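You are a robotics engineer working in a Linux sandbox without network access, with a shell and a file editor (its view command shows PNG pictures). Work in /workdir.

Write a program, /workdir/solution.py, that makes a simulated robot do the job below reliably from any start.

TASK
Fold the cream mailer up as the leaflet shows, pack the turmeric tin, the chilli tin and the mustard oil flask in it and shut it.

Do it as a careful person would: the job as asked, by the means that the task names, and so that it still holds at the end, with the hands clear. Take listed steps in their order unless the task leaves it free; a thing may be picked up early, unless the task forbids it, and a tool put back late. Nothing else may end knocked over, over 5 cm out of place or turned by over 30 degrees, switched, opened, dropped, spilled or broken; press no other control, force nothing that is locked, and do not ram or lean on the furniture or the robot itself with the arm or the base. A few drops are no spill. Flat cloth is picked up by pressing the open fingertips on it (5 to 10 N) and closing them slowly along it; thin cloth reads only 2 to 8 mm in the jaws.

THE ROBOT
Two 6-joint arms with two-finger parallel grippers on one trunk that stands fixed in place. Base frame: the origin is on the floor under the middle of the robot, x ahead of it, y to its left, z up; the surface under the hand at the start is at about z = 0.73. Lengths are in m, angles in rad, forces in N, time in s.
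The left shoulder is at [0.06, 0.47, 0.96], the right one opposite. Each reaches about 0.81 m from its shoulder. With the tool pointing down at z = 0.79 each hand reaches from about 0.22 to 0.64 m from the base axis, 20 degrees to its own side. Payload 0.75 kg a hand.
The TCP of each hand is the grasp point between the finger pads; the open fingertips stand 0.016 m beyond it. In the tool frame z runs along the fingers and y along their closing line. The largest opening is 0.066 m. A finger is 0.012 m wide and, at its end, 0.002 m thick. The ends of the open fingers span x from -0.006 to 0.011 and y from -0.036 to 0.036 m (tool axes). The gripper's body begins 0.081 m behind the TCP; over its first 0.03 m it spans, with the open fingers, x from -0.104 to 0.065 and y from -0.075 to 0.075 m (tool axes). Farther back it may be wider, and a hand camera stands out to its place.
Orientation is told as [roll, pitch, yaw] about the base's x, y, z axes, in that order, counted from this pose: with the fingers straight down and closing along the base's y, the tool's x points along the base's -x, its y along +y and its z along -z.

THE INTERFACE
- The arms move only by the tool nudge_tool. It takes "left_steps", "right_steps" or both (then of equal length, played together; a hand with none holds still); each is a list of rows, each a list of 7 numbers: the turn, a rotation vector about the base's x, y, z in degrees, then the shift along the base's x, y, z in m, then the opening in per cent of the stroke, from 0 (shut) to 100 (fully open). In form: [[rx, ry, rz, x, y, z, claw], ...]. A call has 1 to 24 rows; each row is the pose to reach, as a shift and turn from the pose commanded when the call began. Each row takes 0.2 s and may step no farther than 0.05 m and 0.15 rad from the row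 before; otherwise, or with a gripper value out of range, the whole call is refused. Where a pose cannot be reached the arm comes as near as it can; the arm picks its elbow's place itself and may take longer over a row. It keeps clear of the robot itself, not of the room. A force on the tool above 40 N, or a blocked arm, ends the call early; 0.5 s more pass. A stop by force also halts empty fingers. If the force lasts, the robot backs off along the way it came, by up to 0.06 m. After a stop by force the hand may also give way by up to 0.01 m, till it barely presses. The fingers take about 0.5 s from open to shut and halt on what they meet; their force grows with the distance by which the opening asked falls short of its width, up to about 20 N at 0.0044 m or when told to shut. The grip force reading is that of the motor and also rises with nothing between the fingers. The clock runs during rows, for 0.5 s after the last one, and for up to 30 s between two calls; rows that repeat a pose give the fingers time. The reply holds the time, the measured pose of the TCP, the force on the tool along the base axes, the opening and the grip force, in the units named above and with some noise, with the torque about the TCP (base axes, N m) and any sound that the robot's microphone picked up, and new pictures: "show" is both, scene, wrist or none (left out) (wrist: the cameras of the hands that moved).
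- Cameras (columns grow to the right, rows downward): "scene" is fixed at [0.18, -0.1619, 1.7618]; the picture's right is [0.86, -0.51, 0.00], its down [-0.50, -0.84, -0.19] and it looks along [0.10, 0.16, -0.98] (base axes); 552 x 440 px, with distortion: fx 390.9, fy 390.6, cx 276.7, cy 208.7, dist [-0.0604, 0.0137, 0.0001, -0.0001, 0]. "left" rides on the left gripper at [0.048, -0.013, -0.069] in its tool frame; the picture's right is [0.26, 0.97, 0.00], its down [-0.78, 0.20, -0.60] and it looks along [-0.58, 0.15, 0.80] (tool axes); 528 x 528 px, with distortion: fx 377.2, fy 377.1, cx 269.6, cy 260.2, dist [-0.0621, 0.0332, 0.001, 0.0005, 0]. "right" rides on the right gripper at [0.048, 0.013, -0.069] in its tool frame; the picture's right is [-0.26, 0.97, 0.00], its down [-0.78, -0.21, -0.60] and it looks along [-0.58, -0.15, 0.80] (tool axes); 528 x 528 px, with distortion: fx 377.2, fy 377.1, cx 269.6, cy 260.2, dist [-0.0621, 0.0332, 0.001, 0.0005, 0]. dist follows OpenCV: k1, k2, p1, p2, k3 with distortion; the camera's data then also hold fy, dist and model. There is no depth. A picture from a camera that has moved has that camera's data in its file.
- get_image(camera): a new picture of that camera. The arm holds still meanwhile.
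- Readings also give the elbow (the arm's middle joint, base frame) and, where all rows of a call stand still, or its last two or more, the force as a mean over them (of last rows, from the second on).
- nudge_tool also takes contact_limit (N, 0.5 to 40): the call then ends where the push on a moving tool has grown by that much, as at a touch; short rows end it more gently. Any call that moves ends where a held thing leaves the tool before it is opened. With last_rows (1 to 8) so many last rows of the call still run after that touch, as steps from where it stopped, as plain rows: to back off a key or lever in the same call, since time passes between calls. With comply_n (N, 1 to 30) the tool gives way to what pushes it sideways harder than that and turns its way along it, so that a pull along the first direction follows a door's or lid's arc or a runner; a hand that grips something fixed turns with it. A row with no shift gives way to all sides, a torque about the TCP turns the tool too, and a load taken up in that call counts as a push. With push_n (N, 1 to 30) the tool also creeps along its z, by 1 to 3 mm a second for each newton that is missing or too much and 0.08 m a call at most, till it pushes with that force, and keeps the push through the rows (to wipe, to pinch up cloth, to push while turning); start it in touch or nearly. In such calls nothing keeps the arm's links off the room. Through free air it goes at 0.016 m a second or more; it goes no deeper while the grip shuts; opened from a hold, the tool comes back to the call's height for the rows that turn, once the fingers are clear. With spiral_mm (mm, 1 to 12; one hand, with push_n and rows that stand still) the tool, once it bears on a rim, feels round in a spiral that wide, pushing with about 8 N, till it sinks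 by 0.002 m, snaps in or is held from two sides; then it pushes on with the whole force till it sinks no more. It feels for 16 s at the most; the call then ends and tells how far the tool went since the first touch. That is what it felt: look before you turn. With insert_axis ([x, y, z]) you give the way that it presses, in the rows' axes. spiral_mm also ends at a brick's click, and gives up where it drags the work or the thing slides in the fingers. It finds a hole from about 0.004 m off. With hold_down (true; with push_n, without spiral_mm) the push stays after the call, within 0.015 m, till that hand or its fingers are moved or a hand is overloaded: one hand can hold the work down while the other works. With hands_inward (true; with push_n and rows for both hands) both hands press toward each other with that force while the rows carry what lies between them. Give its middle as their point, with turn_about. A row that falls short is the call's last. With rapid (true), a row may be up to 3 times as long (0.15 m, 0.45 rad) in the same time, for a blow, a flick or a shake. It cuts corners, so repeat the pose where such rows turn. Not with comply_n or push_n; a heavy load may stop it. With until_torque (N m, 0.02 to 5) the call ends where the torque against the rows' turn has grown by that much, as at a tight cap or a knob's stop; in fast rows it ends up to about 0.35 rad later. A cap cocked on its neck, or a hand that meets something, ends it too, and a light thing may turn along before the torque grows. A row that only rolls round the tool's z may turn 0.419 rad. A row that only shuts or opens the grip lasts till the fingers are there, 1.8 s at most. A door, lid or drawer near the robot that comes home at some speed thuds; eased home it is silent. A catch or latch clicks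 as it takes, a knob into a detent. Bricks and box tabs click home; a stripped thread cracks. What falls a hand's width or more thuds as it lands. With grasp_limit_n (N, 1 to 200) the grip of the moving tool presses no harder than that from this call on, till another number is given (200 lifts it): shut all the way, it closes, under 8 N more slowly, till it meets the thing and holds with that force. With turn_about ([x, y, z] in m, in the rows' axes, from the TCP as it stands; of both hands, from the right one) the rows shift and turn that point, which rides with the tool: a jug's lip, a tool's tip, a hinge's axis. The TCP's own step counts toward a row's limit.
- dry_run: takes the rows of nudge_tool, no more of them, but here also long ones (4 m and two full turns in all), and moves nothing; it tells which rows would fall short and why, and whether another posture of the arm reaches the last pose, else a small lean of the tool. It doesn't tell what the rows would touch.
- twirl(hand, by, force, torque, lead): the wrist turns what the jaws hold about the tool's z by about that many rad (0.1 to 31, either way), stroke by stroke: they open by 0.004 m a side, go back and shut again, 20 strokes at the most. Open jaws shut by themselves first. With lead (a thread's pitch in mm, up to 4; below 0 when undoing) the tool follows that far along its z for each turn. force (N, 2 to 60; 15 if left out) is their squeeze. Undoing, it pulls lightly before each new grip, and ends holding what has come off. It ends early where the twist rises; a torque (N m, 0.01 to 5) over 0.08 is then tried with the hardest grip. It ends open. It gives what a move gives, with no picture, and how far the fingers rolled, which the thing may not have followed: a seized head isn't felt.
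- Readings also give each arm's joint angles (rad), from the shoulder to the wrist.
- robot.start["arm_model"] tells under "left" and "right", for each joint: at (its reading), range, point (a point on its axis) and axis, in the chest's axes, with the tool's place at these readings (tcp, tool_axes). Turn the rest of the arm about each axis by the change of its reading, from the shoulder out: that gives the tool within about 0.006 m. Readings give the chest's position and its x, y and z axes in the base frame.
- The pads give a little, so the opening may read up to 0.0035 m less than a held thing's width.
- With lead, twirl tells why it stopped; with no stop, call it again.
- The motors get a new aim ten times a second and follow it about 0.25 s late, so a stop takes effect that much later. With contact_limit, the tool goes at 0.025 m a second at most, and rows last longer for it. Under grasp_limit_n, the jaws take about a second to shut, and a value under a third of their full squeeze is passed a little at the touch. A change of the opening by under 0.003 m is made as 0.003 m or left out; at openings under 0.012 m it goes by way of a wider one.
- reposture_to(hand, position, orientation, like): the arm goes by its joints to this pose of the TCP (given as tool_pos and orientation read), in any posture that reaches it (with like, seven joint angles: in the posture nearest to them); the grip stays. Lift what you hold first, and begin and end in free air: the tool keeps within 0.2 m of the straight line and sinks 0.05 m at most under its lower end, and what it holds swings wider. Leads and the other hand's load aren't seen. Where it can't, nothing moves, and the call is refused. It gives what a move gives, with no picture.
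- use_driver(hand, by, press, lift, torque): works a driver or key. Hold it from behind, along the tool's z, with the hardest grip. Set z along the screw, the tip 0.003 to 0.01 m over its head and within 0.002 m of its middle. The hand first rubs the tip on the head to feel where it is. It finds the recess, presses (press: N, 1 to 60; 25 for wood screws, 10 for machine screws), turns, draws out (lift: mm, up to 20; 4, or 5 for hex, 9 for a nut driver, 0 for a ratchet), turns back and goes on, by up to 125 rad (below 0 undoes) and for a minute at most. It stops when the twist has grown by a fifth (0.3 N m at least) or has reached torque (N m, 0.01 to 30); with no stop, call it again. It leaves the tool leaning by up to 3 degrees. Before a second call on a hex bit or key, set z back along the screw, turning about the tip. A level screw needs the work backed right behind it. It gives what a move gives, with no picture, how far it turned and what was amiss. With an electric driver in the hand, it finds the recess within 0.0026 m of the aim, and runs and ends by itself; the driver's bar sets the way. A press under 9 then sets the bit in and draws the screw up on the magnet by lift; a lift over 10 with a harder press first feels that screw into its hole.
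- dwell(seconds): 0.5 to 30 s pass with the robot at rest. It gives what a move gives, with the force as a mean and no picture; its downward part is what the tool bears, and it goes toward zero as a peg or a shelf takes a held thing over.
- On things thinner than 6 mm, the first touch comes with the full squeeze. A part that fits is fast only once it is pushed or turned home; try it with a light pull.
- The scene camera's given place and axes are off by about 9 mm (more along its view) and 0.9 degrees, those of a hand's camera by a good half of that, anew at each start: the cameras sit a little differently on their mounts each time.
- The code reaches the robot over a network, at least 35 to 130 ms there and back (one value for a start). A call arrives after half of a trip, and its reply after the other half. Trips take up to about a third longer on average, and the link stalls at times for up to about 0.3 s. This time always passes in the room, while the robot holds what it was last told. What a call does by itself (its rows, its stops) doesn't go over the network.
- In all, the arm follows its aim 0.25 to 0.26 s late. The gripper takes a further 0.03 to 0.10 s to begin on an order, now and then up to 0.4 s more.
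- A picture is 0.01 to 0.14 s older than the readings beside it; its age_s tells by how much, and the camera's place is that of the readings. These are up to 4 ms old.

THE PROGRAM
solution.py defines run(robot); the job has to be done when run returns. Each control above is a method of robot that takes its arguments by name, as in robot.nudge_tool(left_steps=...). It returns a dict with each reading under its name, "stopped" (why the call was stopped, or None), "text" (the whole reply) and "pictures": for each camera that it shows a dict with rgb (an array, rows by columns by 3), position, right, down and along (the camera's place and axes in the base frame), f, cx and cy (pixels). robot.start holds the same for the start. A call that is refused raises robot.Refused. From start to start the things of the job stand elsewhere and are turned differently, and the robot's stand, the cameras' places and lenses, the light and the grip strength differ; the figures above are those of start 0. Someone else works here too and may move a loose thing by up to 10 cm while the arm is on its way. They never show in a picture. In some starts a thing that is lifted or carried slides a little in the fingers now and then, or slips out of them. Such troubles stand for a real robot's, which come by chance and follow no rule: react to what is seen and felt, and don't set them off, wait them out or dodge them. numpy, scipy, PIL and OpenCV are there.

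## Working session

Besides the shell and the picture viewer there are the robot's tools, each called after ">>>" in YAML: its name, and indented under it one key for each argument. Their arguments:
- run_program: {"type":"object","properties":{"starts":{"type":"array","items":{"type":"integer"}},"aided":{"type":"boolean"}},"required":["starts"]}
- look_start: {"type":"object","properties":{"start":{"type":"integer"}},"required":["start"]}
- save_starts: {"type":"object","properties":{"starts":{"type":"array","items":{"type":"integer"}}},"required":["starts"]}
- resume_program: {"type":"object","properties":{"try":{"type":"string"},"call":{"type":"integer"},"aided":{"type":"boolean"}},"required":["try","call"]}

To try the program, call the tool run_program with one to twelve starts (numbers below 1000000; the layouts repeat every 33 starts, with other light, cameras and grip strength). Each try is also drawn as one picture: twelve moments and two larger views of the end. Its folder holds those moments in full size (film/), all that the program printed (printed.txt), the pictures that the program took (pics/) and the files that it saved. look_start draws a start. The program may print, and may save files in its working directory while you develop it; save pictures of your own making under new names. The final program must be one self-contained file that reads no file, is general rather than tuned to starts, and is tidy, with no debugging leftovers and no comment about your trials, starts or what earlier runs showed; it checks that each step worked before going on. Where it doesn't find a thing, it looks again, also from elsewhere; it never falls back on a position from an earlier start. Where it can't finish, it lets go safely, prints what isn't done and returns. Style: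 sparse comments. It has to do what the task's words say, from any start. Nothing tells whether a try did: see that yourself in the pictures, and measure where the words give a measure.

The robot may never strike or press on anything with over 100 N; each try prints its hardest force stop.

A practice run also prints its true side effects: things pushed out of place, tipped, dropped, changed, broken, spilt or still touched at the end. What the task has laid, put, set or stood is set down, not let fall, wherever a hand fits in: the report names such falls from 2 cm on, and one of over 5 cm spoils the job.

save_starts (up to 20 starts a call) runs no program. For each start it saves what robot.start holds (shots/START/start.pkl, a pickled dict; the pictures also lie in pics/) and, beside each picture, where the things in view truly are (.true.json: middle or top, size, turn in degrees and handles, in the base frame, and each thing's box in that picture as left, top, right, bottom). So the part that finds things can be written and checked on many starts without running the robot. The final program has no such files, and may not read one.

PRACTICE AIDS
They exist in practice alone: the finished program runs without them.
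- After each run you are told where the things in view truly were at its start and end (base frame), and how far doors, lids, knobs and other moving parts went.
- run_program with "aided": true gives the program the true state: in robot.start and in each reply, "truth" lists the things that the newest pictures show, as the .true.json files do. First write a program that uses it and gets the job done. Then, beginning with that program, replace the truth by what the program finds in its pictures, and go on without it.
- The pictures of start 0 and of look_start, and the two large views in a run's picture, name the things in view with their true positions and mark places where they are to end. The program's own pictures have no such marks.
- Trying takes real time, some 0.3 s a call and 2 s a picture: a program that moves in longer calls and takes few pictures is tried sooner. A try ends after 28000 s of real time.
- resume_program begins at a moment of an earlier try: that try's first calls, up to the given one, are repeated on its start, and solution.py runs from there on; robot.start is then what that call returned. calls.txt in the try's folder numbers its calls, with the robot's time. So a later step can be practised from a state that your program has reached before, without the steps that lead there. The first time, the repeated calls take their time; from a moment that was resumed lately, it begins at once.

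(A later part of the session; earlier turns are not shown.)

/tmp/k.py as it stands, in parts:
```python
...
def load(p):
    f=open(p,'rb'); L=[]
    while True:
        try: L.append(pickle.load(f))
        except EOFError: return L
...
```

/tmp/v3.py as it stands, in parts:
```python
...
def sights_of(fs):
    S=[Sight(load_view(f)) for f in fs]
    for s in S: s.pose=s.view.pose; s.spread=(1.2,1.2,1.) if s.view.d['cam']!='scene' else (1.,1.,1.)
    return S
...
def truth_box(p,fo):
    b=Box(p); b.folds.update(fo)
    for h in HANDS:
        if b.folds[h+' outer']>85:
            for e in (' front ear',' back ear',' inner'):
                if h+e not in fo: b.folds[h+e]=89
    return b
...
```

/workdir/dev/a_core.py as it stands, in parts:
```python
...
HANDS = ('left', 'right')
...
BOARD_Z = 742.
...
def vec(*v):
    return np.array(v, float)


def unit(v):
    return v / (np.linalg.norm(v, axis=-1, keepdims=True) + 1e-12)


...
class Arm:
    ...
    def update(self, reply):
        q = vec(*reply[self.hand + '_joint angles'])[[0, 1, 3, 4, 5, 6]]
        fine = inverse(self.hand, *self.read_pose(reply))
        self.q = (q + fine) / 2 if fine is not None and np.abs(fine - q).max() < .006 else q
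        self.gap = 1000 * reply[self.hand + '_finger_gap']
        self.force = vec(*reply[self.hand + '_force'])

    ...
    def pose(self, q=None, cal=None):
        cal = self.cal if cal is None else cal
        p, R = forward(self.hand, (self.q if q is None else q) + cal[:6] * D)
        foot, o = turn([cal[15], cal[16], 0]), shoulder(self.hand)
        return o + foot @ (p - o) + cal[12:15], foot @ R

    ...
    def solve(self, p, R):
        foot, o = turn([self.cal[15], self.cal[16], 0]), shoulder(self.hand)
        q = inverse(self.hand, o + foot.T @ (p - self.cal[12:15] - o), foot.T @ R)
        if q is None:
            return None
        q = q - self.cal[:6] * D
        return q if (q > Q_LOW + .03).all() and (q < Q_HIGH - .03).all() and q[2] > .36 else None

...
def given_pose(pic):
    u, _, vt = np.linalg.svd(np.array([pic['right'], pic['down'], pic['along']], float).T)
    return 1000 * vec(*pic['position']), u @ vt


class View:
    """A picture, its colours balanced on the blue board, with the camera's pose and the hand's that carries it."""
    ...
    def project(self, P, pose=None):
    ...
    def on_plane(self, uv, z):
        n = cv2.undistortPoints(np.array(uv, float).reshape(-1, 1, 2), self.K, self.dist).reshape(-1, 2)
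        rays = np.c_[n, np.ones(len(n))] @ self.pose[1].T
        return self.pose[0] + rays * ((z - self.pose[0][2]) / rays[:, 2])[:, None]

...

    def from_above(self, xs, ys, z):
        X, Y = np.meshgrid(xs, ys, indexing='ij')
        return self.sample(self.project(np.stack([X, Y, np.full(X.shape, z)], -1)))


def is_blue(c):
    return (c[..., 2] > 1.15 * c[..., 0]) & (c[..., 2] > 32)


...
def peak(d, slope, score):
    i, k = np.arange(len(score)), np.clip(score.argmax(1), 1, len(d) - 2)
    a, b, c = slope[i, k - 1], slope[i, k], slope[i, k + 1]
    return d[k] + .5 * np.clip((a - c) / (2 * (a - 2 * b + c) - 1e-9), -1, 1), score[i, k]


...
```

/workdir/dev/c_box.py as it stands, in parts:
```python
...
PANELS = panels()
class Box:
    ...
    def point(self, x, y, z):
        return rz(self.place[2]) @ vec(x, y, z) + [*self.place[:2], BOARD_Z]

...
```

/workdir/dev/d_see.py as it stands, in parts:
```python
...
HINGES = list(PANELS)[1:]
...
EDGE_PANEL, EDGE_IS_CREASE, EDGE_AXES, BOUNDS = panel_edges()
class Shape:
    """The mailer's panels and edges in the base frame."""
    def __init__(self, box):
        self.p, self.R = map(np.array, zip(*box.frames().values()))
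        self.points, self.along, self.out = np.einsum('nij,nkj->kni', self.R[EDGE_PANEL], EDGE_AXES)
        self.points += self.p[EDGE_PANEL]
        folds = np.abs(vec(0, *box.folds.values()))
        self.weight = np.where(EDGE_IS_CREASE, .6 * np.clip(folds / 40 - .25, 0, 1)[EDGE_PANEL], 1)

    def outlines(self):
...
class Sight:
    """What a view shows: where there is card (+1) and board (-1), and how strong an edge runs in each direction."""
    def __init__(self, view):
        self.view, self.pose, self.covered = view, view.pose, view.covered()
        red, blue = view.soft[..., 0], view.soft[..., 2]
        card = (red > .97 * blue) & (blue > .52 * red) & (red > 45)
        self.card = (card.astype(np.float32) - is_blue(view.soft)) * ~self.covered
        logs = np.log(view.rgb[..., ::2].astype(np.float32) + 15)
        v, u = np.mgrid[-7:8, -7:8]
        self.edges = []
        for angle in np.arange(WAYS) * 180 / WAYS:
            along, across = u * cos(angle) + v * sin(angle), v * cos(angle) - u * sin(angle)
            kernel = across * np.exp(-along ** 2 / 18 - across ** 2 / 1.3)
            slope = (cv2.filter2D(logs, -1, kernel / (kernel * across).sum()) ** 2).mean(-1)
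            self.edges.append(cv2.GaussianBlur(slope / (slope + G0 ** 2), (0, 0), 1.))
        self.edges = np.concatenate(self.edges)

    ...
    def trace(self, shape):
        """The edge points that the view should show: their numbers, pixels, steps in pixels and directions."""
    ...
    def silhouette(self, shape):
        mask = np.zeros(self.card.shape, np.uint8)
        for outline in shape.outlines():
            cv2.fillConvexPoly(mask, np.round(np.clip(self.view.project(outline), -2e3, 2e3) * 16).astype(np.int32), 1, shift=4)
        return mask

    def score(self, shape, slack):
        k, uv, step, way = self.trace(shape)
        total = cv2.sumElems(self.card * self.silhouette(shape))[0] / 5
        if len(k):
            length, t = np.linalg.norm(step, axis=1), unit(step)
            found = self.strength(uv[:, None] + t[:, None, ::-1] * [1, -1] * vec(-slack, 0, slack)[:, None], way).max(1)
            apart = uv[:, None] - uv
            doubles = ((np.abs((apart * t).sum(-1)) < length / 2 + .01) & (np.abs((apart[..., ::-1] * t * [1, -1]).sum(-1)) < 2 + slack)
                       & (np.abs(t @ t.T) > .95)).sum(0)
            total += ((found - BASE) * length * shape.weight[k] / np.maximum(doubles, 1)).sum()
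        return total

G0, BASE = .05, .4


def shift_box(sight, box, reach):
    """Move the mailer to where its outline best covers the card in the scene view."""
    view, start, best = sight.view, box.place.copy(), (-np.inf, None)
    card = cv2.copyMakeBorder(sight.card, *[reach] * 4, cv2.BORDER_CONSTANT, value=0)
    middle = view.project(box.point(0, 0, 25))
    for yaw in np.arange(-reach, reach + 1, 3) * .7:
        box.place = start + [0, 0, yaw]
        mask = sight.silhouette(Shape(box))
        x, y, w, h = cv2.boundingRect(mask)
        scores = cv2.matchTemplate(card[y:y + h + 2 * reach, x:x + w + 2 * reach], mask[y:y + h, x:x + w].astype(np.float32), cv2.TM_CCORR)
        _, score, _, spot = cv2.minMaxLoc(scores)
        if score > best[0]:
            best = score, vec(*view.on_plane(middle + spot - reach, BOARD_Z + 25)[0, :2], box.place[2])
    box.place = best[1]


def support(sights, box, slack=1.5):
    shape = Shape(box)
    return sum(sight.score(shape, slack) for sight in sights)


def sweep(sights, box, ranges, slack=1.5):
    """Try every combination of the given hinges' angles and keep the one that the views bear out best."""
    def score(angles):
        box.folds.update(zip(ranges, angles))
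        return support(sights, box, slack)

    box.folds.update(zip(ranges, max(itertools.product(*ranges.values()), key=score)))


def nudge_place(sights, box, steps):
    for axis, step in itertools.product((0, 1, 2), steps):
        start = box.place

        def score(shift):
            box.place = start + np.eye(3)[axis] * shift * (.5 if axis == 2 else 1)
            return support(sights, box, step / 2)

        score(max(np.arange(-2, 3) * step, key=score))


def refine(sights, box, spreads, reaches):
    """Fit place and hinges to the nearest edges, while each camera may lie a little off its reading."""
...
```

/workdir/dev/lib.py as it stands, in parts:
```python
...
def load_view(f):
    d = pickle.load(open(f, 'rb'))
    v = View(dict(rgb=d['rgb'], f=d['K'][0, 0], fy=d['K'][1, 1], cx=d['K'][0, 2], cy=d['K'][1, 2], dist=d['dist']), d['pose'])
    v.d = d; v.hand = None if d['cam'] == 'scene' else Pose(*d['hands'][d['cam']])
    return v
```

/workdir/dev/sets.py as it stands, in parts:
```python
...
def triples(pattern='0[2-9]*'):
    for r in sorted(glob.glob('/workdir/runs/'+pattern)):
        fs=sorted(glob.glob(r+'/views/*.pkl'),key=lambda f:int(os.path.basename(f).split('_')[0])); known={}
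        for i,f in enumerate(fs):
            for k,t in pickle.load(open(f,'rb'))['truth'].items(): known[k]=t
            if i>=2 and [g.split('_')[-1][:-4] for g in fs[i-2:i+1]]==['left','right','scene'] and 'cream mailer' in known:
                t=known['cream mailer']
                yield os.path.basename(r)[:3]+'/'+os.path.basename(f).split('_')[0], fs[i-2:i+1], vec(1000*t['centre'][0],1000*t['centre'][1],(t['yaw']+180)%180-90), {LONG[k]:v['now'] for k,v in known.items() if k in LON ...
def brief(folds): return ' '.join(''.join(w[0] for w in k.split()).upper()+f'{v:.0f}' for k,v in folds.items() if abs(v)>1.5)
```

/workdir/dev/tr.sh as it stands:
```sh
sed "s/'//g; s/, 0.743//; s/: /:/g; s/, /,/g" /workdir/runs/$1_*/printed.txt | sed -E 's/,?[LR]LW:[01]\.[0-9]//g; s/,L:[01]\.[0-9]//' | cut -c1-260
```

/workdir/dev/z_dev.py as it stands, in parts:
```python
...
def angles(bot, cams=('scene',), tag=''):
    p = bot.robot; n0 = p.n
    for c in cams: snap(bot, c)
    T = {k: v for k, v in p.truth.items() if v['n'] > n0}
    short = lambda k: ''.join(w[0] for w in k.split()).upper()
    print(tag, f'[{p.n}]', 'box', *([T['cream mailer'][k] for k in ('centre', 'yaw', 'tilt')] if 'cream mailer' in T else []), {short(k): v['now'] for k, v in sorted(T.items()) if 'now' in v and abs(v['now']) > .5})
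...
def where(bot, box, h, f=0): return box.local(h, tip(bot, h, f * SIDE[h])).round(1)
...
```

View /tmp/a.png

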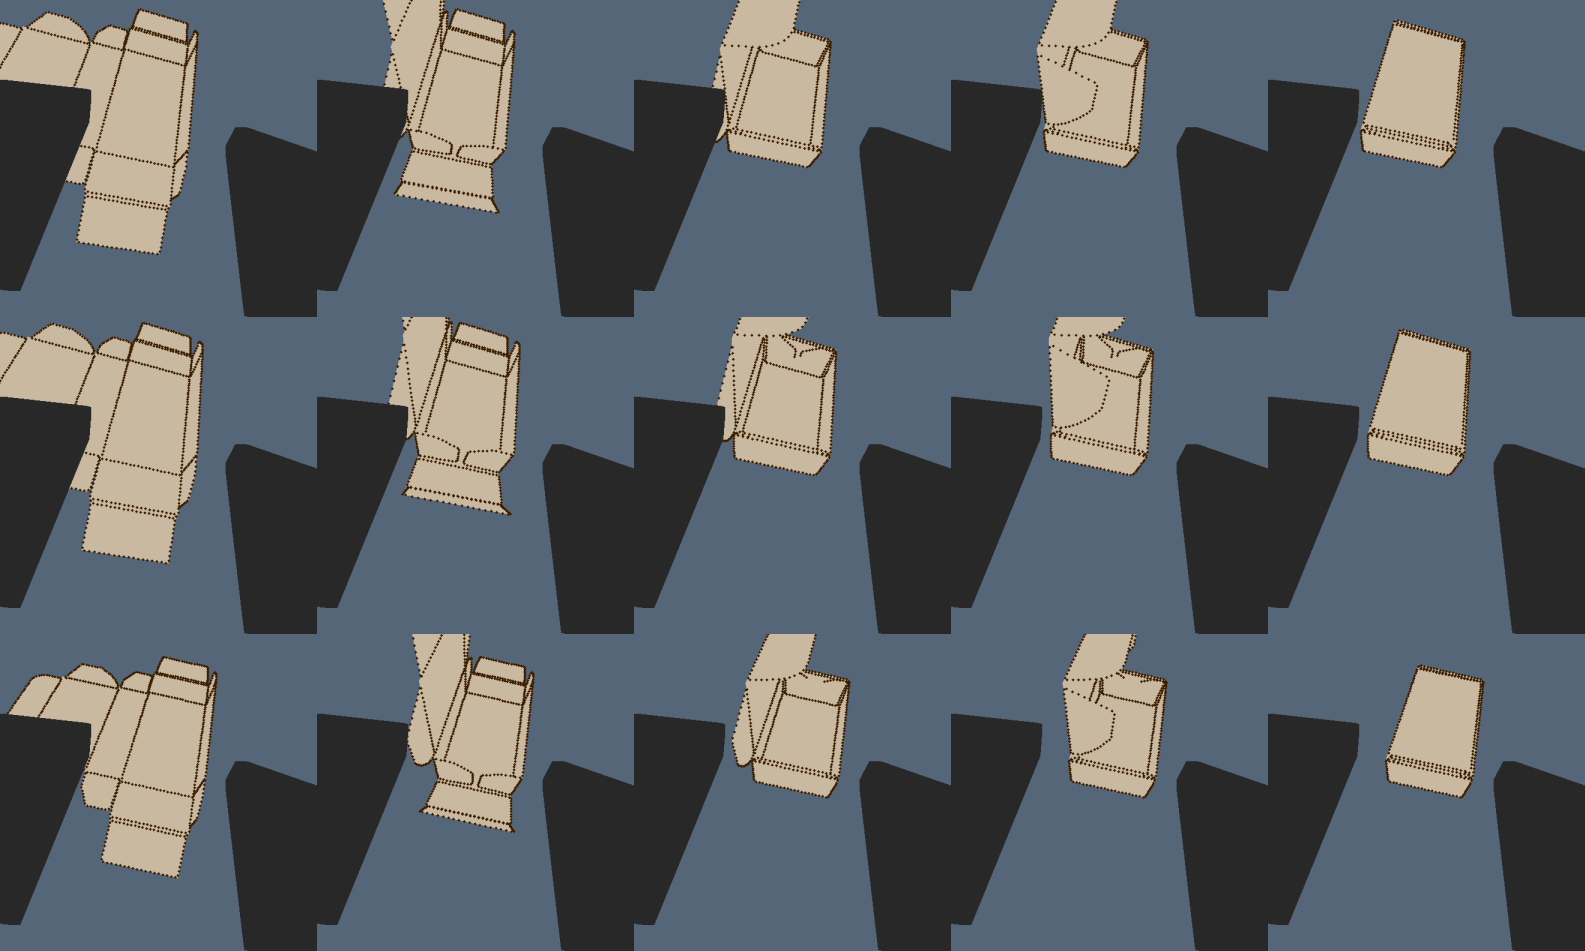

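```bash
cd /workdir; cat > /tmp/v9.py <<'E'
exec(open('/tmp/v3.py').read().split("if __name__")[0])
for n,fs,p,fo in triples():
    for key,name,rg in (('028/037','front',range(0,60,6)),('050/348','tuck',range(56,110,6)),('048/195','left outer',range(3,60,6))):
      if n==key:
        S=sights_of(fs); b=truth_box(p,fo); refine(S,b,{k:3 for k in HINGES},(4,3,2,2)); print(n,name,b.folds[name])
        for a in rg:
            b.folds[name]=a; sh=Shape(b); print(a,[(int(s.score(sh,1.5)),int(cv2.sumElems(s.card*s.silhouette(sh))[0]/5)) for s in S])
E
python3 /tmp/v9.py
```

```text
028/037 front -0.23469273798901177
0 [(16271, 16007), (17590, 17315), (2742, 2553)]
6 [(16173, 15926), (17523, 17258), (2738, 2550)]
12 [(16015, 15846), (17375, 17180), (2723, 2538)]
18 [(15934, 15801), (17297, 17141), (2721, 2534)]
24 [(15930, 15804), (17301, 17147), (2694, 2516)]
30 [(15993, 15839), (17384, 17188), (2650, 2497)]
36 [(16115, 15895), (17494, 17249), (2600, 2471)]
42 [(16142, 15944), (17434, 17232), (2554, 2442)]
48 [(15880, 15798), (17128, 17070), (2511, 2411)]
54 [(15640, 15605), (16896, 16862), (2472, 2376)]
048/195 left outer 27.618073322679344
3 [(9766, 9650), (9409, 9187), (1219, 1093)]
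9 [(10014, 9871), (9409, 9187), (1232, 1102)]
15 [(10347, 10192), (9409, 9187), (1250, 1113)]
21 [(10800, 10623), (9409, 9187), (1272, 1126)]
27 [(11332, 10993), (9409, 9187), (1282, 1135)]
33 [(10564, 10398), (9409, 9187), (1262, 1119)]
39 [(9956, 9772), (9409, 9187), (1213, 1096)]
45 [(9516, 9354), (9409, 9187), (1183, 1072)]
51 [(9233, 9072), (9409, 9187), (1163, 1046)]
57 [(8921, 8761), (9409, 9187), (1134, 1019)]
050/348 tuck 75.97465821150516
56 [(6573, 6450), (7533, 7300), (851, 761)]
62 [(6573, 6450), (7533, 7300), (869, 762)]
68 [(6573, 6450), (7533, 7300), (884, 762)]
74 [(6573, 6450), (7533, 7300), (882, 762)]
80 [(6573, 6450), (7533, 7300), (882, 762)]
86 [(6573, 6450), (7533, 7300), (883, 761)]
92 [(6573, 6450), (7509, 7300), (883, 761)]
98 [(6573, 6450), (7498, 7300), (880, 760)]
104 [(6573, 6450), (7494, 7300), (878, 760)]
```

```bash
cd /workdir; python3 - <<'E'
s=open('dev/d_see.py').read()
a=s.index("G0, BASE")
s=s[:a].replace("G0 ** 2",".05 ** 2").replace("found - BASE","found - .4").rstrip()+'''


def shift_box(sight, box, reach):
    """Move the mailer to where its outline best covers the card in the scene view."""
    view, start, best = sight.view, box.place, (-np.inf, None)
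    card = cv2.copyMakeBorder(sight.card, *[reach] * 4, cv2.BORDER_CONSTANT, value=0)
    middle = view.project(box.point(0, 0, 25))
    for yaw in np.arange(-reach, reach + 1, 3) * .7:
        box.place = start + [0, 0, yaw]
        mask = sight.silhouette(Shape(box))
        x, y, w, h = cv2.boundingRect(mask)
        scores = cv2.matchTemplate(card[y:y + h + 2 * reach, x:x + w + 2 * reach],
                                   mask[y:y + h, x:x + w].astype(np.float32), cv2.TM_CCORR)
        _, score, _, spot = cv2.minMaxLoc(scores)
        if score > best[0]:
            best = score, vec(*view.on_plane(middle + spot - reach, BOARD_Z + 25)[0, :2], box.place[2])
    box.place = best[1]


def support(sights, box, slack=1.5):
    shape = Shape(box)
    return sum(sight.score(shape, slack) for sight in sights)


def climb(sights, box, names, steps):
    """Change the named hinges, or the place if there are none, for as long as the views bear it out better."""
    x = vec(*[box.folds[name] for name in names]) if names else box.place
    moves = np.eye(len(x)) if names else np.diag([1, 1, .5])
    if names:
        moves = np.r_[moves, moves[:-1] - moves[1:], moves[:-1] - 2 * moves[1:]]

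    def score(x):
        if names:
            box.folds.update(zip(names, x))
        else:
            box.place = x
        return support(sights, box)

    best = score(x)
    for step in steps:
        for _ in range(8):
            before = best
            for move in np.r_[moves, -moves] * step:
                if (new := score(x + move)) > best + 2 * step:
                    best, x = new, x + move
            if best == before:
                break
    return score(x)


def choose(sights, box, options):
    """Take that one of the optional angles which, after a little change, the views bear out best."""
    def score(option):
        box.folds.update(option)
        return support(sights, box, 2.5)

    found = []
    for option in sorted(options, key=score)[-3:]:
        box.folds.update(option)
        found.append((climb(sights, box, list(option), (4, 2)), dict(box.folds)))
    box.folds = max(found, key=lambda f: f[0])[1]


def refine(sights, box, names, reaches):
    """Fit place and hinges to the nearest edges, while each camera may lie a little off its reading."""
    start = np.r_[box.place, [box.folds[n] for n in names], np.zeros(3 * len(sights))]
    spread = np.r_[10, 10, 4, np.full(len(names), 2.), np.full(3 * len(sights), 1.)]

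    def apply(x):
        box.place = x[:3].copy()
        box.folds.update(zip(names, x[3:]))
        for sight, offset in zip(sights, x[3 + len(names):].reshape(-1, 3)):
            sight.view.pose = sight.pose[0] + offset, sight.pose[1]
        return Shape(box)

    x = start.copy()
    for reach in reaches:
        shape, marks = apply(x), []
        for sight in sights:
            k, uv, step, way = sight.trace(shape)
            if not len(k):
                continue
            n, d = unit(step)[:, ::-1] * [1, -1], np.arange(-reach - 1, reach + 1.1, .5)
            profile = sight.strength(uv[:, None] + n[:, None] * d[:, None], way)
            crest = (profile >= np.roll(profile, 1, 1)) & (profile >= np.roll(profile, -1, 1)) & (np.abs(d) <= reach)
            offset, strength = peak(d, profile, profile * crest * np.exp(-.5 * (d / reach) ** 2))
            weight = np.clip(strength - .25, 0, 1) * shape.weight[k] * np.minimum(np.linalg.norm(step, axis=1), 8) / 8
            marks.append((sight.view, k, n, offset, weight / (1 + (2 * offset / reach) ** 2)))
        if not marks:
            return

        def pixels(shape):
            return np.concatenate([(view.project(shape.points[k]) * n).sum(1) for view, k, n, _, _ in marks])

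        now = pixels(shape)
        J = np.array([pixels(apply(x + dx)) - now for dx in np.eye(len(x)) * .01]).T / .01
        offset, weight = (np.concatenate([m[i] for m in marks]) for i in (3, 4))
        x += np.linalg.solve(J.T @ (J * weight[:, None]) + np.diag(spread ** -2.),
                             J.T @ (weight * offset) - (x - start) / spread ** 2)
    apply(x)


def angles_to_try(name):
    if name.endswith('outer'):
        hand = name.split()[0]
        return [{name: a, f'{hand} top': b / 2, f'{hand} inner': b / 2} for a in range(0, 91, 10) for b in range(0, 181, 20)]
    if name == 'back':
        return [{name: a, 'lid': b} for a in range(0, 111, 5) for b in (0, 15)]
    return [{name: a} for a in range(-20, 96 if name == 'lid' else 136, 5)]


def fit_box(views, box, hoped):
    """Bring the model into line with the views, the scene's last, after an attempt to fold hinges to the hoped angles."""
    sights = [Sight(view) for view in views]
    found, start = [], (box.place, box.folds)
    for change in ({}, hoped) if hoped else ({},):
        box.place, box.folds = start[0], {**start[1], **change}
        shift_box(sights[-1], box, 51)
        found.append((climb(sights, box, [], (4, 2)), box.place, box.folds))
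    _, box.place, box.folds = max(found, key=lambda f: f[0])
    free = [name for name in HINGES if name not in box.locked]
    for _ in range(2):
        for name in hoped:
            if not name.endswith(('top', 'inner')):
                choose(sights, box, angles_to_try(name))
        for chain in (['front'], ['back', 'lid']):
            climb(sights, box, chain, (3, 1.5))
        climb(sights, box, [], (2, 1))
        refine(sights, box, free, (3, 2, 2))
    return sights
'''
s=s.replace("""        self.card = (card.astype(np.float32) - is_blue(view.soft)) * ~self.covered
""","""        self.card = (card.astype(np.float32) - is_blue(view.soft)) * ~self.covered
        self.worth = 1 if view.hand else 3
        if not view.hand:
            self.card *= view.board()
""")
s=s.replace("""        return total
""","""        return total * self.worth
""")
s=s.replace("""        self.weight = np.where(EDGE_IS_CREASE, .6 * np.clip(folds / 40 - .25, 0, 1)[EDGE_PANEL], 1)
""","""        shown = vec(*[not (name in box.locked and 'ear' in name) for name in PANELS])
        self.weight = np.where(EDGE_IS_CREASE, .6 * np.clip(folds / 40 - .25, 0, 1)[EDGE_PANEL], 1) * shown[EDGE_PANEL]
""")
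open('dev/d_see.py','w').write(s)
s=open('dev/a_core.py').read()
s=s.replace("""    def from_above(self, xs, ys, z):""","""    def board(self):
        \"\"\"The part of the picture that the board spans.\"\"\"
        blue = cv2.morphologyEx((is_blue(self.soft) & (self.soft[..., 2] > 70)).astype(np.uint8), cv2.MORPH_OPEN, np.ones((5, 5)))
        count, parts, stats, _ = cv2.connectedComponentsWithStats(blue)
        mask = np.zeros(blue.shape, np.uint8)
        large = np.isin(parts, 1 + np.flatnonzero(stats[1:, 4] > 300)).astype(np.uint8)
        if large.any():
            cv2.fillConvexPoly(mask, cv2.boxPoints(cv2.minAreaRect(cv2.findNonZero(large))).astype(np.int32), 1)
        return mask > 0

    def from_above(self, xs, ys, z):""")
open('dev/a_core.py','w').write(s)
E
cat > /tmp/v7.py <<'E'
exec(open('/tmp/v3.py').read().split("if __name__")[0])
rng=np.random.default_rng(1); part=int(sys.argv[1])
def merged(f): 
    f=dict(f)
    for h in HANDS: f[h+' top']+=f.pop(h+' inner')
    return f
for i,(n,fs,p,fo) in enumerate(triples()):
    if n in('027/037','049/261','037/179','038/179','035/131','040/205','045/165') or n[:3]=='030' or i%2!=part: continue
    T=truth_box(p,fo).folds; out=[]
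    locked={k for k in HINGES if any(T[h+' outer']>85 and k.startswith(h) and 'wing' not in k for h in HANDS)}
    tests=[]
    if T['left front ear']<20 and T['right front ear']<20:
        tests.append({'front':87} if T['back']<5 else {'back':87})
    elif T['left outer']<5 and T['right outer']<5:
        for h in HANDS: tests.append({f'{h} {e} ear':90 for e in('front','back')})
    if T['right front ear']>20 and T['tuck']<5:
        for h in HANDS: tests.append({f'{h} outer':27,f'{h} top':36,f'{h} inner':5})
    if T['left outer']>85: tests+=[{'tuck':76},{'left wing':90,'right wing':90},{'lid':90}]
    for guess in tests:
        b=truth_box(p,fo); b.locked=locked-set(guess); b.folds.update(dict.fromkeys(guess,0)); t0=time.time(); b.place=p+rng.uniform(-1,1,3)*[25,25,6]
        S=fit_box([load_view(f) for f in fs],b,guess); M,N=merged(b.folds),merged(T)
        out.append(f"{list(guess)[0]}: {(b.place-p-[-2.3,1.3,.3]).round(0).astype(int).tolist()} {brief({k:M[k]-N[k] for k in M if abs(M[k]-N[k])>2.5})} {time.time()-t0:.0f}s")
    print(n,' || '.join(out),flush=True)
E
export OMP_NUM_THREADS=1; python3 /tmp/v7.py 0 > /tmp/o0 2>&1 & python3 /tmp/v7.py 1 > /tmp/o1 2>&1; wait; sort /tmp/o0 /tmp/o1
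```

```text
028/037 front: [0, 0, 0] L3 4s
028/063 front: [0, 1, 0] B-3 L5 5s
029/049 front: [0, 0, 0] L5 5s
029/085 back: [0, 0, 0]  9s
032/082 back: [0, 0, 0] L3 8s
035/107 left front ear: [0, 0, 0]  7s || right front ear: [0, 0, 0]  7s || left outer: [0, 0, 0] LT-5 12s || right outer: [0, 0, 0] RT-4 12s
037/118 left front ear: [0, 0, 0]  8s || right front ear: [0, 0, 0]  7s || left outer: [0, 0, 0]  11s || right outer: [0, 0, 0]  12s
040/179 left outer: [0, 0, 0] LT-5 12s || right outer: [0, 0, 0]  15s
042/167 left outer: [0, -1, 0]  17s || right outer: [0, 0, 0]  12s
043/110 left front ear: [0, 0, 0]  7s || right front ear: [0, 0, 0]  7s || left outer: [0, 0, 0]  12s || right outer: [0, 0, 0]  12s
043/157 left outer: [0, 0, 0] LT3 11s || right outer: [0, 0, 0] RO-4 RT4 16s
043/195 left outer: [-1, -1, 0] LT-7 13s || right outer: [-1, 0, 0] RO-4 RT6 15s
046/168 left outer: [0, 0, 0] LT3 11s || right outer: [0, 0, 0]  14s
048/195 left outer: [0, 0, 0] LO3 LT-4 15s || right outer: [0, 1, 0] RT-7 14s
048/221 left outer: [0, 0, 0]  11s || right outer: [0, 1, 0] RT-7 9s || tuck: [0, 0, 0]  4s || left wing: [0, 0, 0]  6s || lid: [0, 0, 0]  4s
049/284 left outer: [0, 0, 0]  11s || right outer: [0, 1, 0] L-3 RT-16 10s || tuck: [0, 0, 0]  4s || left wing: [0, 0, 0]  6s || lid: [0, 1, 0]  4s
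050/302 tuck: [0, 0, 0] T4 4s || left wing: [0, 1, 0] L-3 6s || lid: [0, 0, 0]  5s
050/325 tuck: [1, 1, 0] T-6 5s || left wing: [1, 1, 0]  6s || lid: [1, 0, 0]  4s
050/348 tuck: [0, 0, 0] T-5 4s || left wing: [0, 0, 0]  6s || lid: [0, 1, 0]  4s
051/388 tuck: [1, 0, 0] L-3 T-6 4s || left wing: [1, 0, 0] L-3 LW28 RW-17 5s || lid: [0, 0, 0] L-3 4s
```

```bash
cd /workdir; ls runs/049_start0/views | tr '\n' ' '; cat > /tmp/i1.py <<'E'
for f in ('lib','sets'): exec(open(f'/workdir/dev/{f}.py').read())
import json
ims=[]
for n in (0,1,2,3,5,6,8,12,14,20,22,29):
    st=pickle.load(open(f'/workdir/shots/{n}/start.pkl','rb')); pic=st['pictures']['scene']; v=View(pic,given_pose(pic))
    tr=json.load(open(glob.glob(f'/workdir/shots/{n}/pics/*scene.true.json')[0])); tr=tr if isinstance(tr,list) else tr['things']
    col=[]
    for name in ('turmeric tin','chilli tin','mustard oil flask'):
        t=[x for x in tr if x['name']==name]
        if not t: col.append(np.zeros((132,132,3),np.uint8)); continue
        uv=v.project(1000*vec(*t[0].get('centre',t[0].get('top')))); p=cv2.getRectSubPix(v.soft,(44,44),tuple(map(float,uv))); col.append(cv2.resize(np.clip(p,0,255).astype(np.uint8),None,fx=3,fy=3,interpolation=cv2.INTER_CUBIC))
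    ims.append(np.vstack(col))
    if n==0: print([x for x in tr if 'tin' in x['name'] or 'flask' in x['name']])
cv2.imwrite('/tmp/a.png',np.hstack(ims)[...,::-1])
E
python3 /tmp/i1.py; sh dev/tr.sh 049 | cut -c1-120
```

```text
222_scene.pkl 225_scene.pkl 227_scene.pkl 229_scene.pkl 231_scene.pkl 233_scene.pkl 235_scene.pkl 237_scene.pkl 239_scene.pkl 240_scene.pkl 242_scene.pkl 244_scene.pkl 246_scene.pkl 248_scene.pkl 250_scene.pkl 252_scene.pkl 254_scene.pkl 256_scene.pkl 259_left.pkl 260_right.pkl 261_scene.pkl 262_scene.pkl 264_scene.pkl 266_scene.pkl 268_scene.pkl 270_scene.pkl 273_scene.pkl 275_scene.pkl 277_scene.pkl 279_scene.pkl 282_left.pkl 283_right.pkl 284_scene.pkl [{'name': 'turmeric tin', 'centre': [0.337, 0.279, 0.755], 'size': [0.041, 0.041, 0.026], 'yaw': 24.0, 'tilt': 0, 'foot_top_z': [0.742, 0.768], 'box': [239, 103, 253, 119]}, {'name': 'chilli tin', 'centre': [0.468, 0.283, 0.755], 'size': [0.041, 0.041, 0.026], 'yaw': 62.0, 'tilt': 0, 'foot_top_z': [0.742, 0.768], 'box': [280, 78, 293, 96]}, {'name': 'mustard oil flask', 'centre': [0.382, -0.343, 0.752], 'size': [0.066, 0.034, 0.021], 'yaw': 34.0, 'tilt': 0, 'foot_top_z': [0.742, 0.763], 'box': [373, 286, 393, 314]}]
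 [222] box [0.33,-0.02] -92.0 0 {LFE:89.4,LIW:89.0,LOW:89.5,LWT:90.2,RFE:89.4,RIW:88.7,ROW:89.5,RWT:90.5}
pack t325 L [-4,299,99] g66 F[3,-3,-1] R [-15,135,169] g66 F[2,2,-1]  [225] box [0.33,-0.02] -92.0 0 {FW:89.0,LWT:90.2,R
pack t327 L [-3,297,11] g66 F[1,0,4] R [-15,135,169] g66 F[3,1,-2]  [227] box [0.33,-0.02] -92.0 0 {LFE:89.4,LOW:89.5,LW
pack t329 L [-5,297,10] g0 F[-1,1,1] R [-14,135,170] g66 F[1,0,-2]  [229] box [0.33,-0.02] -92.0 0 {LFE:89.4,LOW:89.5,LW
pack t330 L [-4,299,78] g0 F[0,0,-3] R [-15,135,170] g66 F[2,1,-1]  [231] box [0.33,-0.02] -92.0 0 {,LOW:89.5,LWT:90.2,R
pack t333 L [-2,51,87] g0 F[-2,6,0] R [-15,135,170] g66 F[2,0,-1]  [233] box [0.33,-0.02] -92.0 0 {BW:89.1,FW:89.0,LBE:8
pack t336 L [-4,50,13] g0 F[1,1,1] R [-14,135,170] g66 F[1,1,-1]  [235] box [0.33,-0.02] -92.0 0 {BW:89.1,FW:89.0,LBE:89
pack t337 L [-4,50,12] g49 F[1,0,1] R [-14,135,171] g66 F[2,2,-1]  [237] box [0.33,-0.02] -92.0 0 {BW:89.1,FW:89.0,LBE:8
pack t340 L [-24,149,150] g49 F[2,-4,0] R [-14,135,171] g66 F[1,1,-1]  [239] box [0.33,-0.02] -92.0 0 {LBE:89.4,LFE:89.4
 [240] box [0.33,-0.02] -92.0 0 {LBE:89.4,LFE:89.4,LIW:89.0,LOW:89.5,LWT:90.2,RIW:88.7,ROW:89.5,RWT:90.5}
pack t342 L [126,307,100] g64 F[-4,2,0] R [-14,135,171] g66 F[1,1,-1]  [242] box [0.33,-0.02] -92.0 0 {BW:89.1,FW:89.0,R
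pack t344 L [129,308,9] g64 F[1,-1,2] R [-14,135,171] g66 F[1,0,-2]  [244] box [0.33,-0.02] -92.0 0 {BW:89.1,FW:89.0,RBE
pack t347 L [128,308,9] g39 F[0,-1,7] R [-14,135,171] g66 F[1,0,-1]  [246] box [0.33,-0.02] -92.0 0 {BW:89.1,FW:89.0,RBE
pack t348 L [128,309,77] g39 F[-1,0,-4] R [-14,135,171] g66 F[1,1,0]  [248] box [0.33,-0.02] -92.0 0 {BW:89.1,FW:89.0,RB
pack t353 L [-3,-47,86] g39 F[-2,7,-1] R [-14,135,172] g66 F[1,1,0]  [250] box [0.33,-0.02] -92.0 0 {BW:89.1,FW:89.0,LWT
pack t355 L [-5,-47,14] g39 F[-1,2,8] R [-14,135,172] g66 F[2,1,0]  [252] box [0.33,-0.02] -92.0 0 {BW:89.2,FW:89.1,LFE:
pack t357 L [-5,-47,12] g49 F[-2,4,2] R [-14,135,172] g66 F[1,1,-1]  [254] box [0.33,-0.02] -92.0 0 {BW:89.2,FW:89.1,LFE
pack t360 L [-25,150,149] g49 F[2,-4,0] R [-14,135,172] g66 F[1,0,0]  [256] box [0.33,-0.02] -92.0 0 {LBE:89.4,LFE:89.4,
rest t370 L [-19,136,169] g64 F[3,-2,-1] R [-21,135,169] g66 F[2,1,-1] [258]
REST [261] box [0.33,-0.02] -92.0 0 {BW:89.2,FW:89.1,LIW:89.0,LOW:89.5,LWT:90.2,RBE:89.4,RFE:89.4,RIW:88.7,ROW:89.5,RWT:
 [262] box [0.33,-0.02] -92.0 0 {BW:89.2,FW:89.1,LIW:89.0,LOW:89.5,LWT:90.2,ROW:89.5,RWT:90.5}
pack t375 L [-19,137,169] g64 F[4,-2,0] R [64,322,98] g66 F[-4,-2,0]  [264] box [0.33,-0.02] -92.0 0 {BW:89.2,FW:89.1,LI
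pack t377 L [-19,137,169] g64 F[3,-2,-1] R [64,322,8] g66 F[1,0,2]  [266] box [0.33,-0.02] -92.0 0 {BW:89.2,FW:89.1,LIW:
pack t379 L [-20,137,169] g64 F[2,-2,-1] R [64,323,8] g33 F[2,0,9]  [268] box [0.33,-0.02] -92.0 0 {BW:89.2,FW:89.1,LIW:
pack t380 L [-20,137,169] g64 F[1,-1,-1] R [62,322,78] g33 F[0,0,-3]  [270] box [0.33,-0.02] -92.0 0 {BW:89.2,FW:89.1,LI
pack t388 L [-19,137,171] g64 F[2,-1,-1] R [-3,2,81] g33 F[-2,-5,0]  [273] box [0.33,-0.02] -92.0 0 {BW:89.2,FW:89.1,LIW
pack t391 L [-19,137,171] g64 F[1,-1,-2] R [-3,1,10] g33 F[-1,-2,6]  [275] box [0.33,-0.02] -92.0 0 {BW:89.2,FW:89.2,LIW
pack t393 L [-19,137,171] g64 F[0,0,-2] R [-3,0,9] g42 F[-2,-3,2]  [277] box [0.33,-0.02] -92.0 0 {BW:89.3,FW:89.2,LIW:8
pack t396 L [-19,137,171] g64 F[2,0,-1] R [-24,148,149] g42 F[2,3,0]  [279] box [0.33,-0.02] -92.0 0 {BW:89.3,FW:89.2,LI
rest t406 L [-19,137,172] g64 F[0,-1,0] R [-19,135,169] g66 F[3,3,-1] [281]
REST [284] box [0.33,-0.02] -92.0 0 {BW:89.3,FW:89.2,LIW:89.0,LOW:89.5,LWT:90.2,ROW:89.5,RWT:90.5}
checkpoint g at call 284
turmeric tin [0.314,0.334,0.755] 24.0 0
chilli tin [0.322,-0.077,0.757] 60.0 0
mustard oil flask [0.327,-0.021,0.754] 178.0 0
```

View /tmp/a.png

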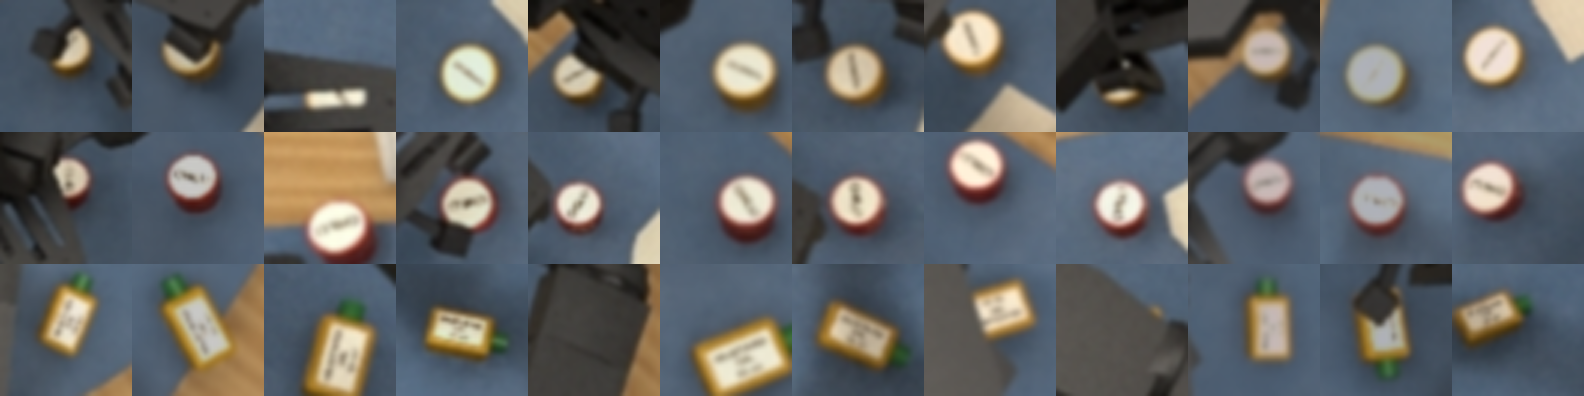

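```bash
cd /workdir; cat > /tmp/i2.py <<'E'
for f in ('lib','sets'): exec(open(f'/workdir/dev/{f}.py').read())
import json
ims=[]
for f,name,z in (('049_start0/views/283_right','chilli tin',770),('049_start0/views/283_right','mustard oil flask',765),('049_start0/views/282_left','mustard oil flask',765),('029_start0/views/047_left','turmeric tin',768)):
    v=load_view(f'/workdir/runs/{f}.pkl'); t=v.d['truth'][name]; c=1000*vec(*t['centre'])+[-2.3,1.3,0]; print(t)
    g=np.arange(-50,50.1,.25); im=np.clip(v.from_above(c[0]+g,c[1]+g,z),0,255).astype(np.uint8).copy()
    for k in range(0,401,40): im[k,::4]=255; im[::4,k]=255
    ims.append(im)
cv2.imwrite('/tmp/a.png',np.hstack(ims)[...,::-1])
for n in range(33):
    T={}
    for f in glob.glob(f'/workdir/shots/{n}/pics/*.true.json'):
        tr=json.load(open(f)); tr=tr if isinstance(tr,list) else tr['things']
        for x in tr: T[x['name']]=x
    m=T['cream mailer']['centre']
    print(n,(1000*vec(*m[:2])).astype(int),*[f"{k[:4]} {(1000*vec(*T[k]['centre'][:2])).astype(int).tolist()} z{T[k]['foot_top_z'][0]:.3f}"+(f" yaw{T[k]['yaw']:.0f}" if k[0]=='m' else '') if k in T else k[:4]+' -' for k in ('turmeric tin','chilli tin','mustard oil flask')], [k for k in T if 'mailer' not in k and 'tin' not in k and 'flask' not in k and 'board' not in k])
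E
python3 /tmp/i2.py
```

```text
{'name': 'chilli tin', 'centre': [0.322, -0.077, 0.757], 'size': [0.041, 0.041, 0.026], 'yaw': 60.0, 'tilt': 0, 'foot_top_z': [0.744, 0.77], 'n': 283}
{'name': 'mustard oil flask', 'centre': [0.327, -0.021, 0.754], 'size': [0.066, 0.034, 0.021], 'yaw': 178.0, 'tilt': 0, 'foot_top_z': [0.744, 0.765], 'n': 283}
{'name': 'mustard oil flask', 'centre': [0.327, -0.021, 0.754], 'size': [0.066, 0.034, 0.021], 'yaw': 178.0, 'tilt': 0, 'foot_top_z': [0.744, 0.765], 'n': 282}
{'name': 'turmeric tin', 'centre': [0.337, 0.279, 0.755], 'size': [0.041, 0.041, 0.026], 'yaw': 24.0, 'tilt': 0, 'foot_top_z': [0.742, 0.768], 'n': 47}
0 [348 -20] turm [337, 279] z0.742 chil [468, 283] z0.742 must [382, -343] z0.742 yaw34 []
1 [348 -20] turm [336, 246] z0.742 chil [528, 273] z0.742 must [405, -390] z0.742 yaw63 []
2 [ 398 -120] turm [434, 138] z0.742 chil [636, 179] z0.742 must [446, -383] z0.742 yaw-20 []
3 [298 -70] turm [313, 175] z0.742 chil [412, 120] z0.742 must [437, -322] z0.742 yaw-148 []
4 [298 -70] turm [368, 266] z0.742 chil [484, 131] z0.742 must [370, -327] z0.742 yaw8 []
5 [ 348 -120] turm [362, 224] z0.742 chil [478, 59] z0.742 must [427, -501] z0.742 yaw145 []
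6 [398 -20] turm [483, 236] z0.742 chil [591, 256] z0.742 must [441, -300] z0.742 yaw-21 []
7 [398 -20] turm [463, 267] z0.742 chil [616, 228] z0.742 must [430, -362] z0.742 yaw120 []
8 [348 -70] turm [346, 185] z0.742 chil [490, 113] z0.742 must [388, -370] z0.742 yaw-95 []
9 [348 -20] turm [379, 365] z0.742 chil [509, 301] z0.742 must [349, -306] z0.742 yaw153 []
10 [348 -20] turm [292, 270] z0.742 chil [451, 197] z0.742 must [439, -200] z0.742 yaw11 []
11 [298 -20] turm [287, 242] z0.742 chil [461, 164] z0.742 must [352, -388] z0.742 yaw-15 []
12 [348 -20] turm [402, 213] z0.742 chil [559, 230] z0.742 must [467, -211] z0.742 yaw143 []
13 [ 348 -120] turm [326, 190] z0.742 chil [552, 222] z0.742 must [353, -387] z0.742 yaw-80 []
14 [ 398 -120] turm [417, 192] z0.742 chil [571, 42] z0.742 must [432, -386] z0.742 yaw90 []
15 [348 -20] turm [281, 216] z0.742 chil [560, 167] z0.742 must [339, -318] z0.742 yaw38 []
16 [348 -20] turm [355, 231] z0.742 chil [569, 162] z0.742 must [350, -264] z0.742 yaw-26 []
17 [348 -70] turm [383, 180] z0.742 chil [572, 164] z0.742 must [464, -419] z0.742 yaw-33 []
18 [348 -20] turm [443, 262] z0.742 chil [558, 252] z0.742 must [387, -313] z0.742 yaw-52 []
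19 [348 -20] turm [327, 237] z0.742 chil [511, 304] z0.742 must [349, -338] z0.742 yaw-7 []
20 [398 -20] turm [398, 351] z0.742 chil [577, 271] z0.742 must [456, -320] z0.742 yaw46 []
21 [ 348 -120] turm [395, 227] z0.742 chil [472, 128] z0.742 must [460, -362] z0.742 yaw57 []
22 [248 -20] turm [279, 313] z0.742 chil [448, 179] z0.742 must [357, -210] z0.742 yaw-162 []
23 [348 -20] turm [367, 297] z0.742 chil [498, 328] z0.742 must [481, -376] z0.742 yaw80 []
24 [398 -20] turm [389, 236] z0.742 chil [540, 188] z0.742 must [464, -353] z0.742 yaw121 []
25 [348 -20] turm [336, 342] z0.742 chil [527, 176] z0.742 must [332, -258] z0.742 yaw46 []
26 [348 -70] turm [356, 309] z0.742 chil [560, 258] z0.742 must [345, -383] z0.742 yaw79 []
27 [348 -20] turm [393, 322] z0.742 chil [507, 146] z0.742 must [460, -275] z0.742 yaw-24 []
28 [348 -70] turm [299, 200] z0.742 chil [465, 185] z0.742 must [320, -296] z0.742 yaw10 []
29 [298 -70] turm [281, 173] z0.742 chil [421, 242] z0.742 must [417, -298] z0.742 yaw-99 []
30 [348 -20] turm [368, 302] z0.742 chil [535, 209] z0.742 must [394, -360] z0.742 yaw-34 []
31 [351 -48] turm [339, 274] z0.742 chil [475, 281] z0.742 must [496, -344] z0.742 yaw-1 []
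32 [398 -20] turm [435, 328] z0.742 chil [570, 148] z0.742 must [459, -332] z0.742 yaw-117 []
```

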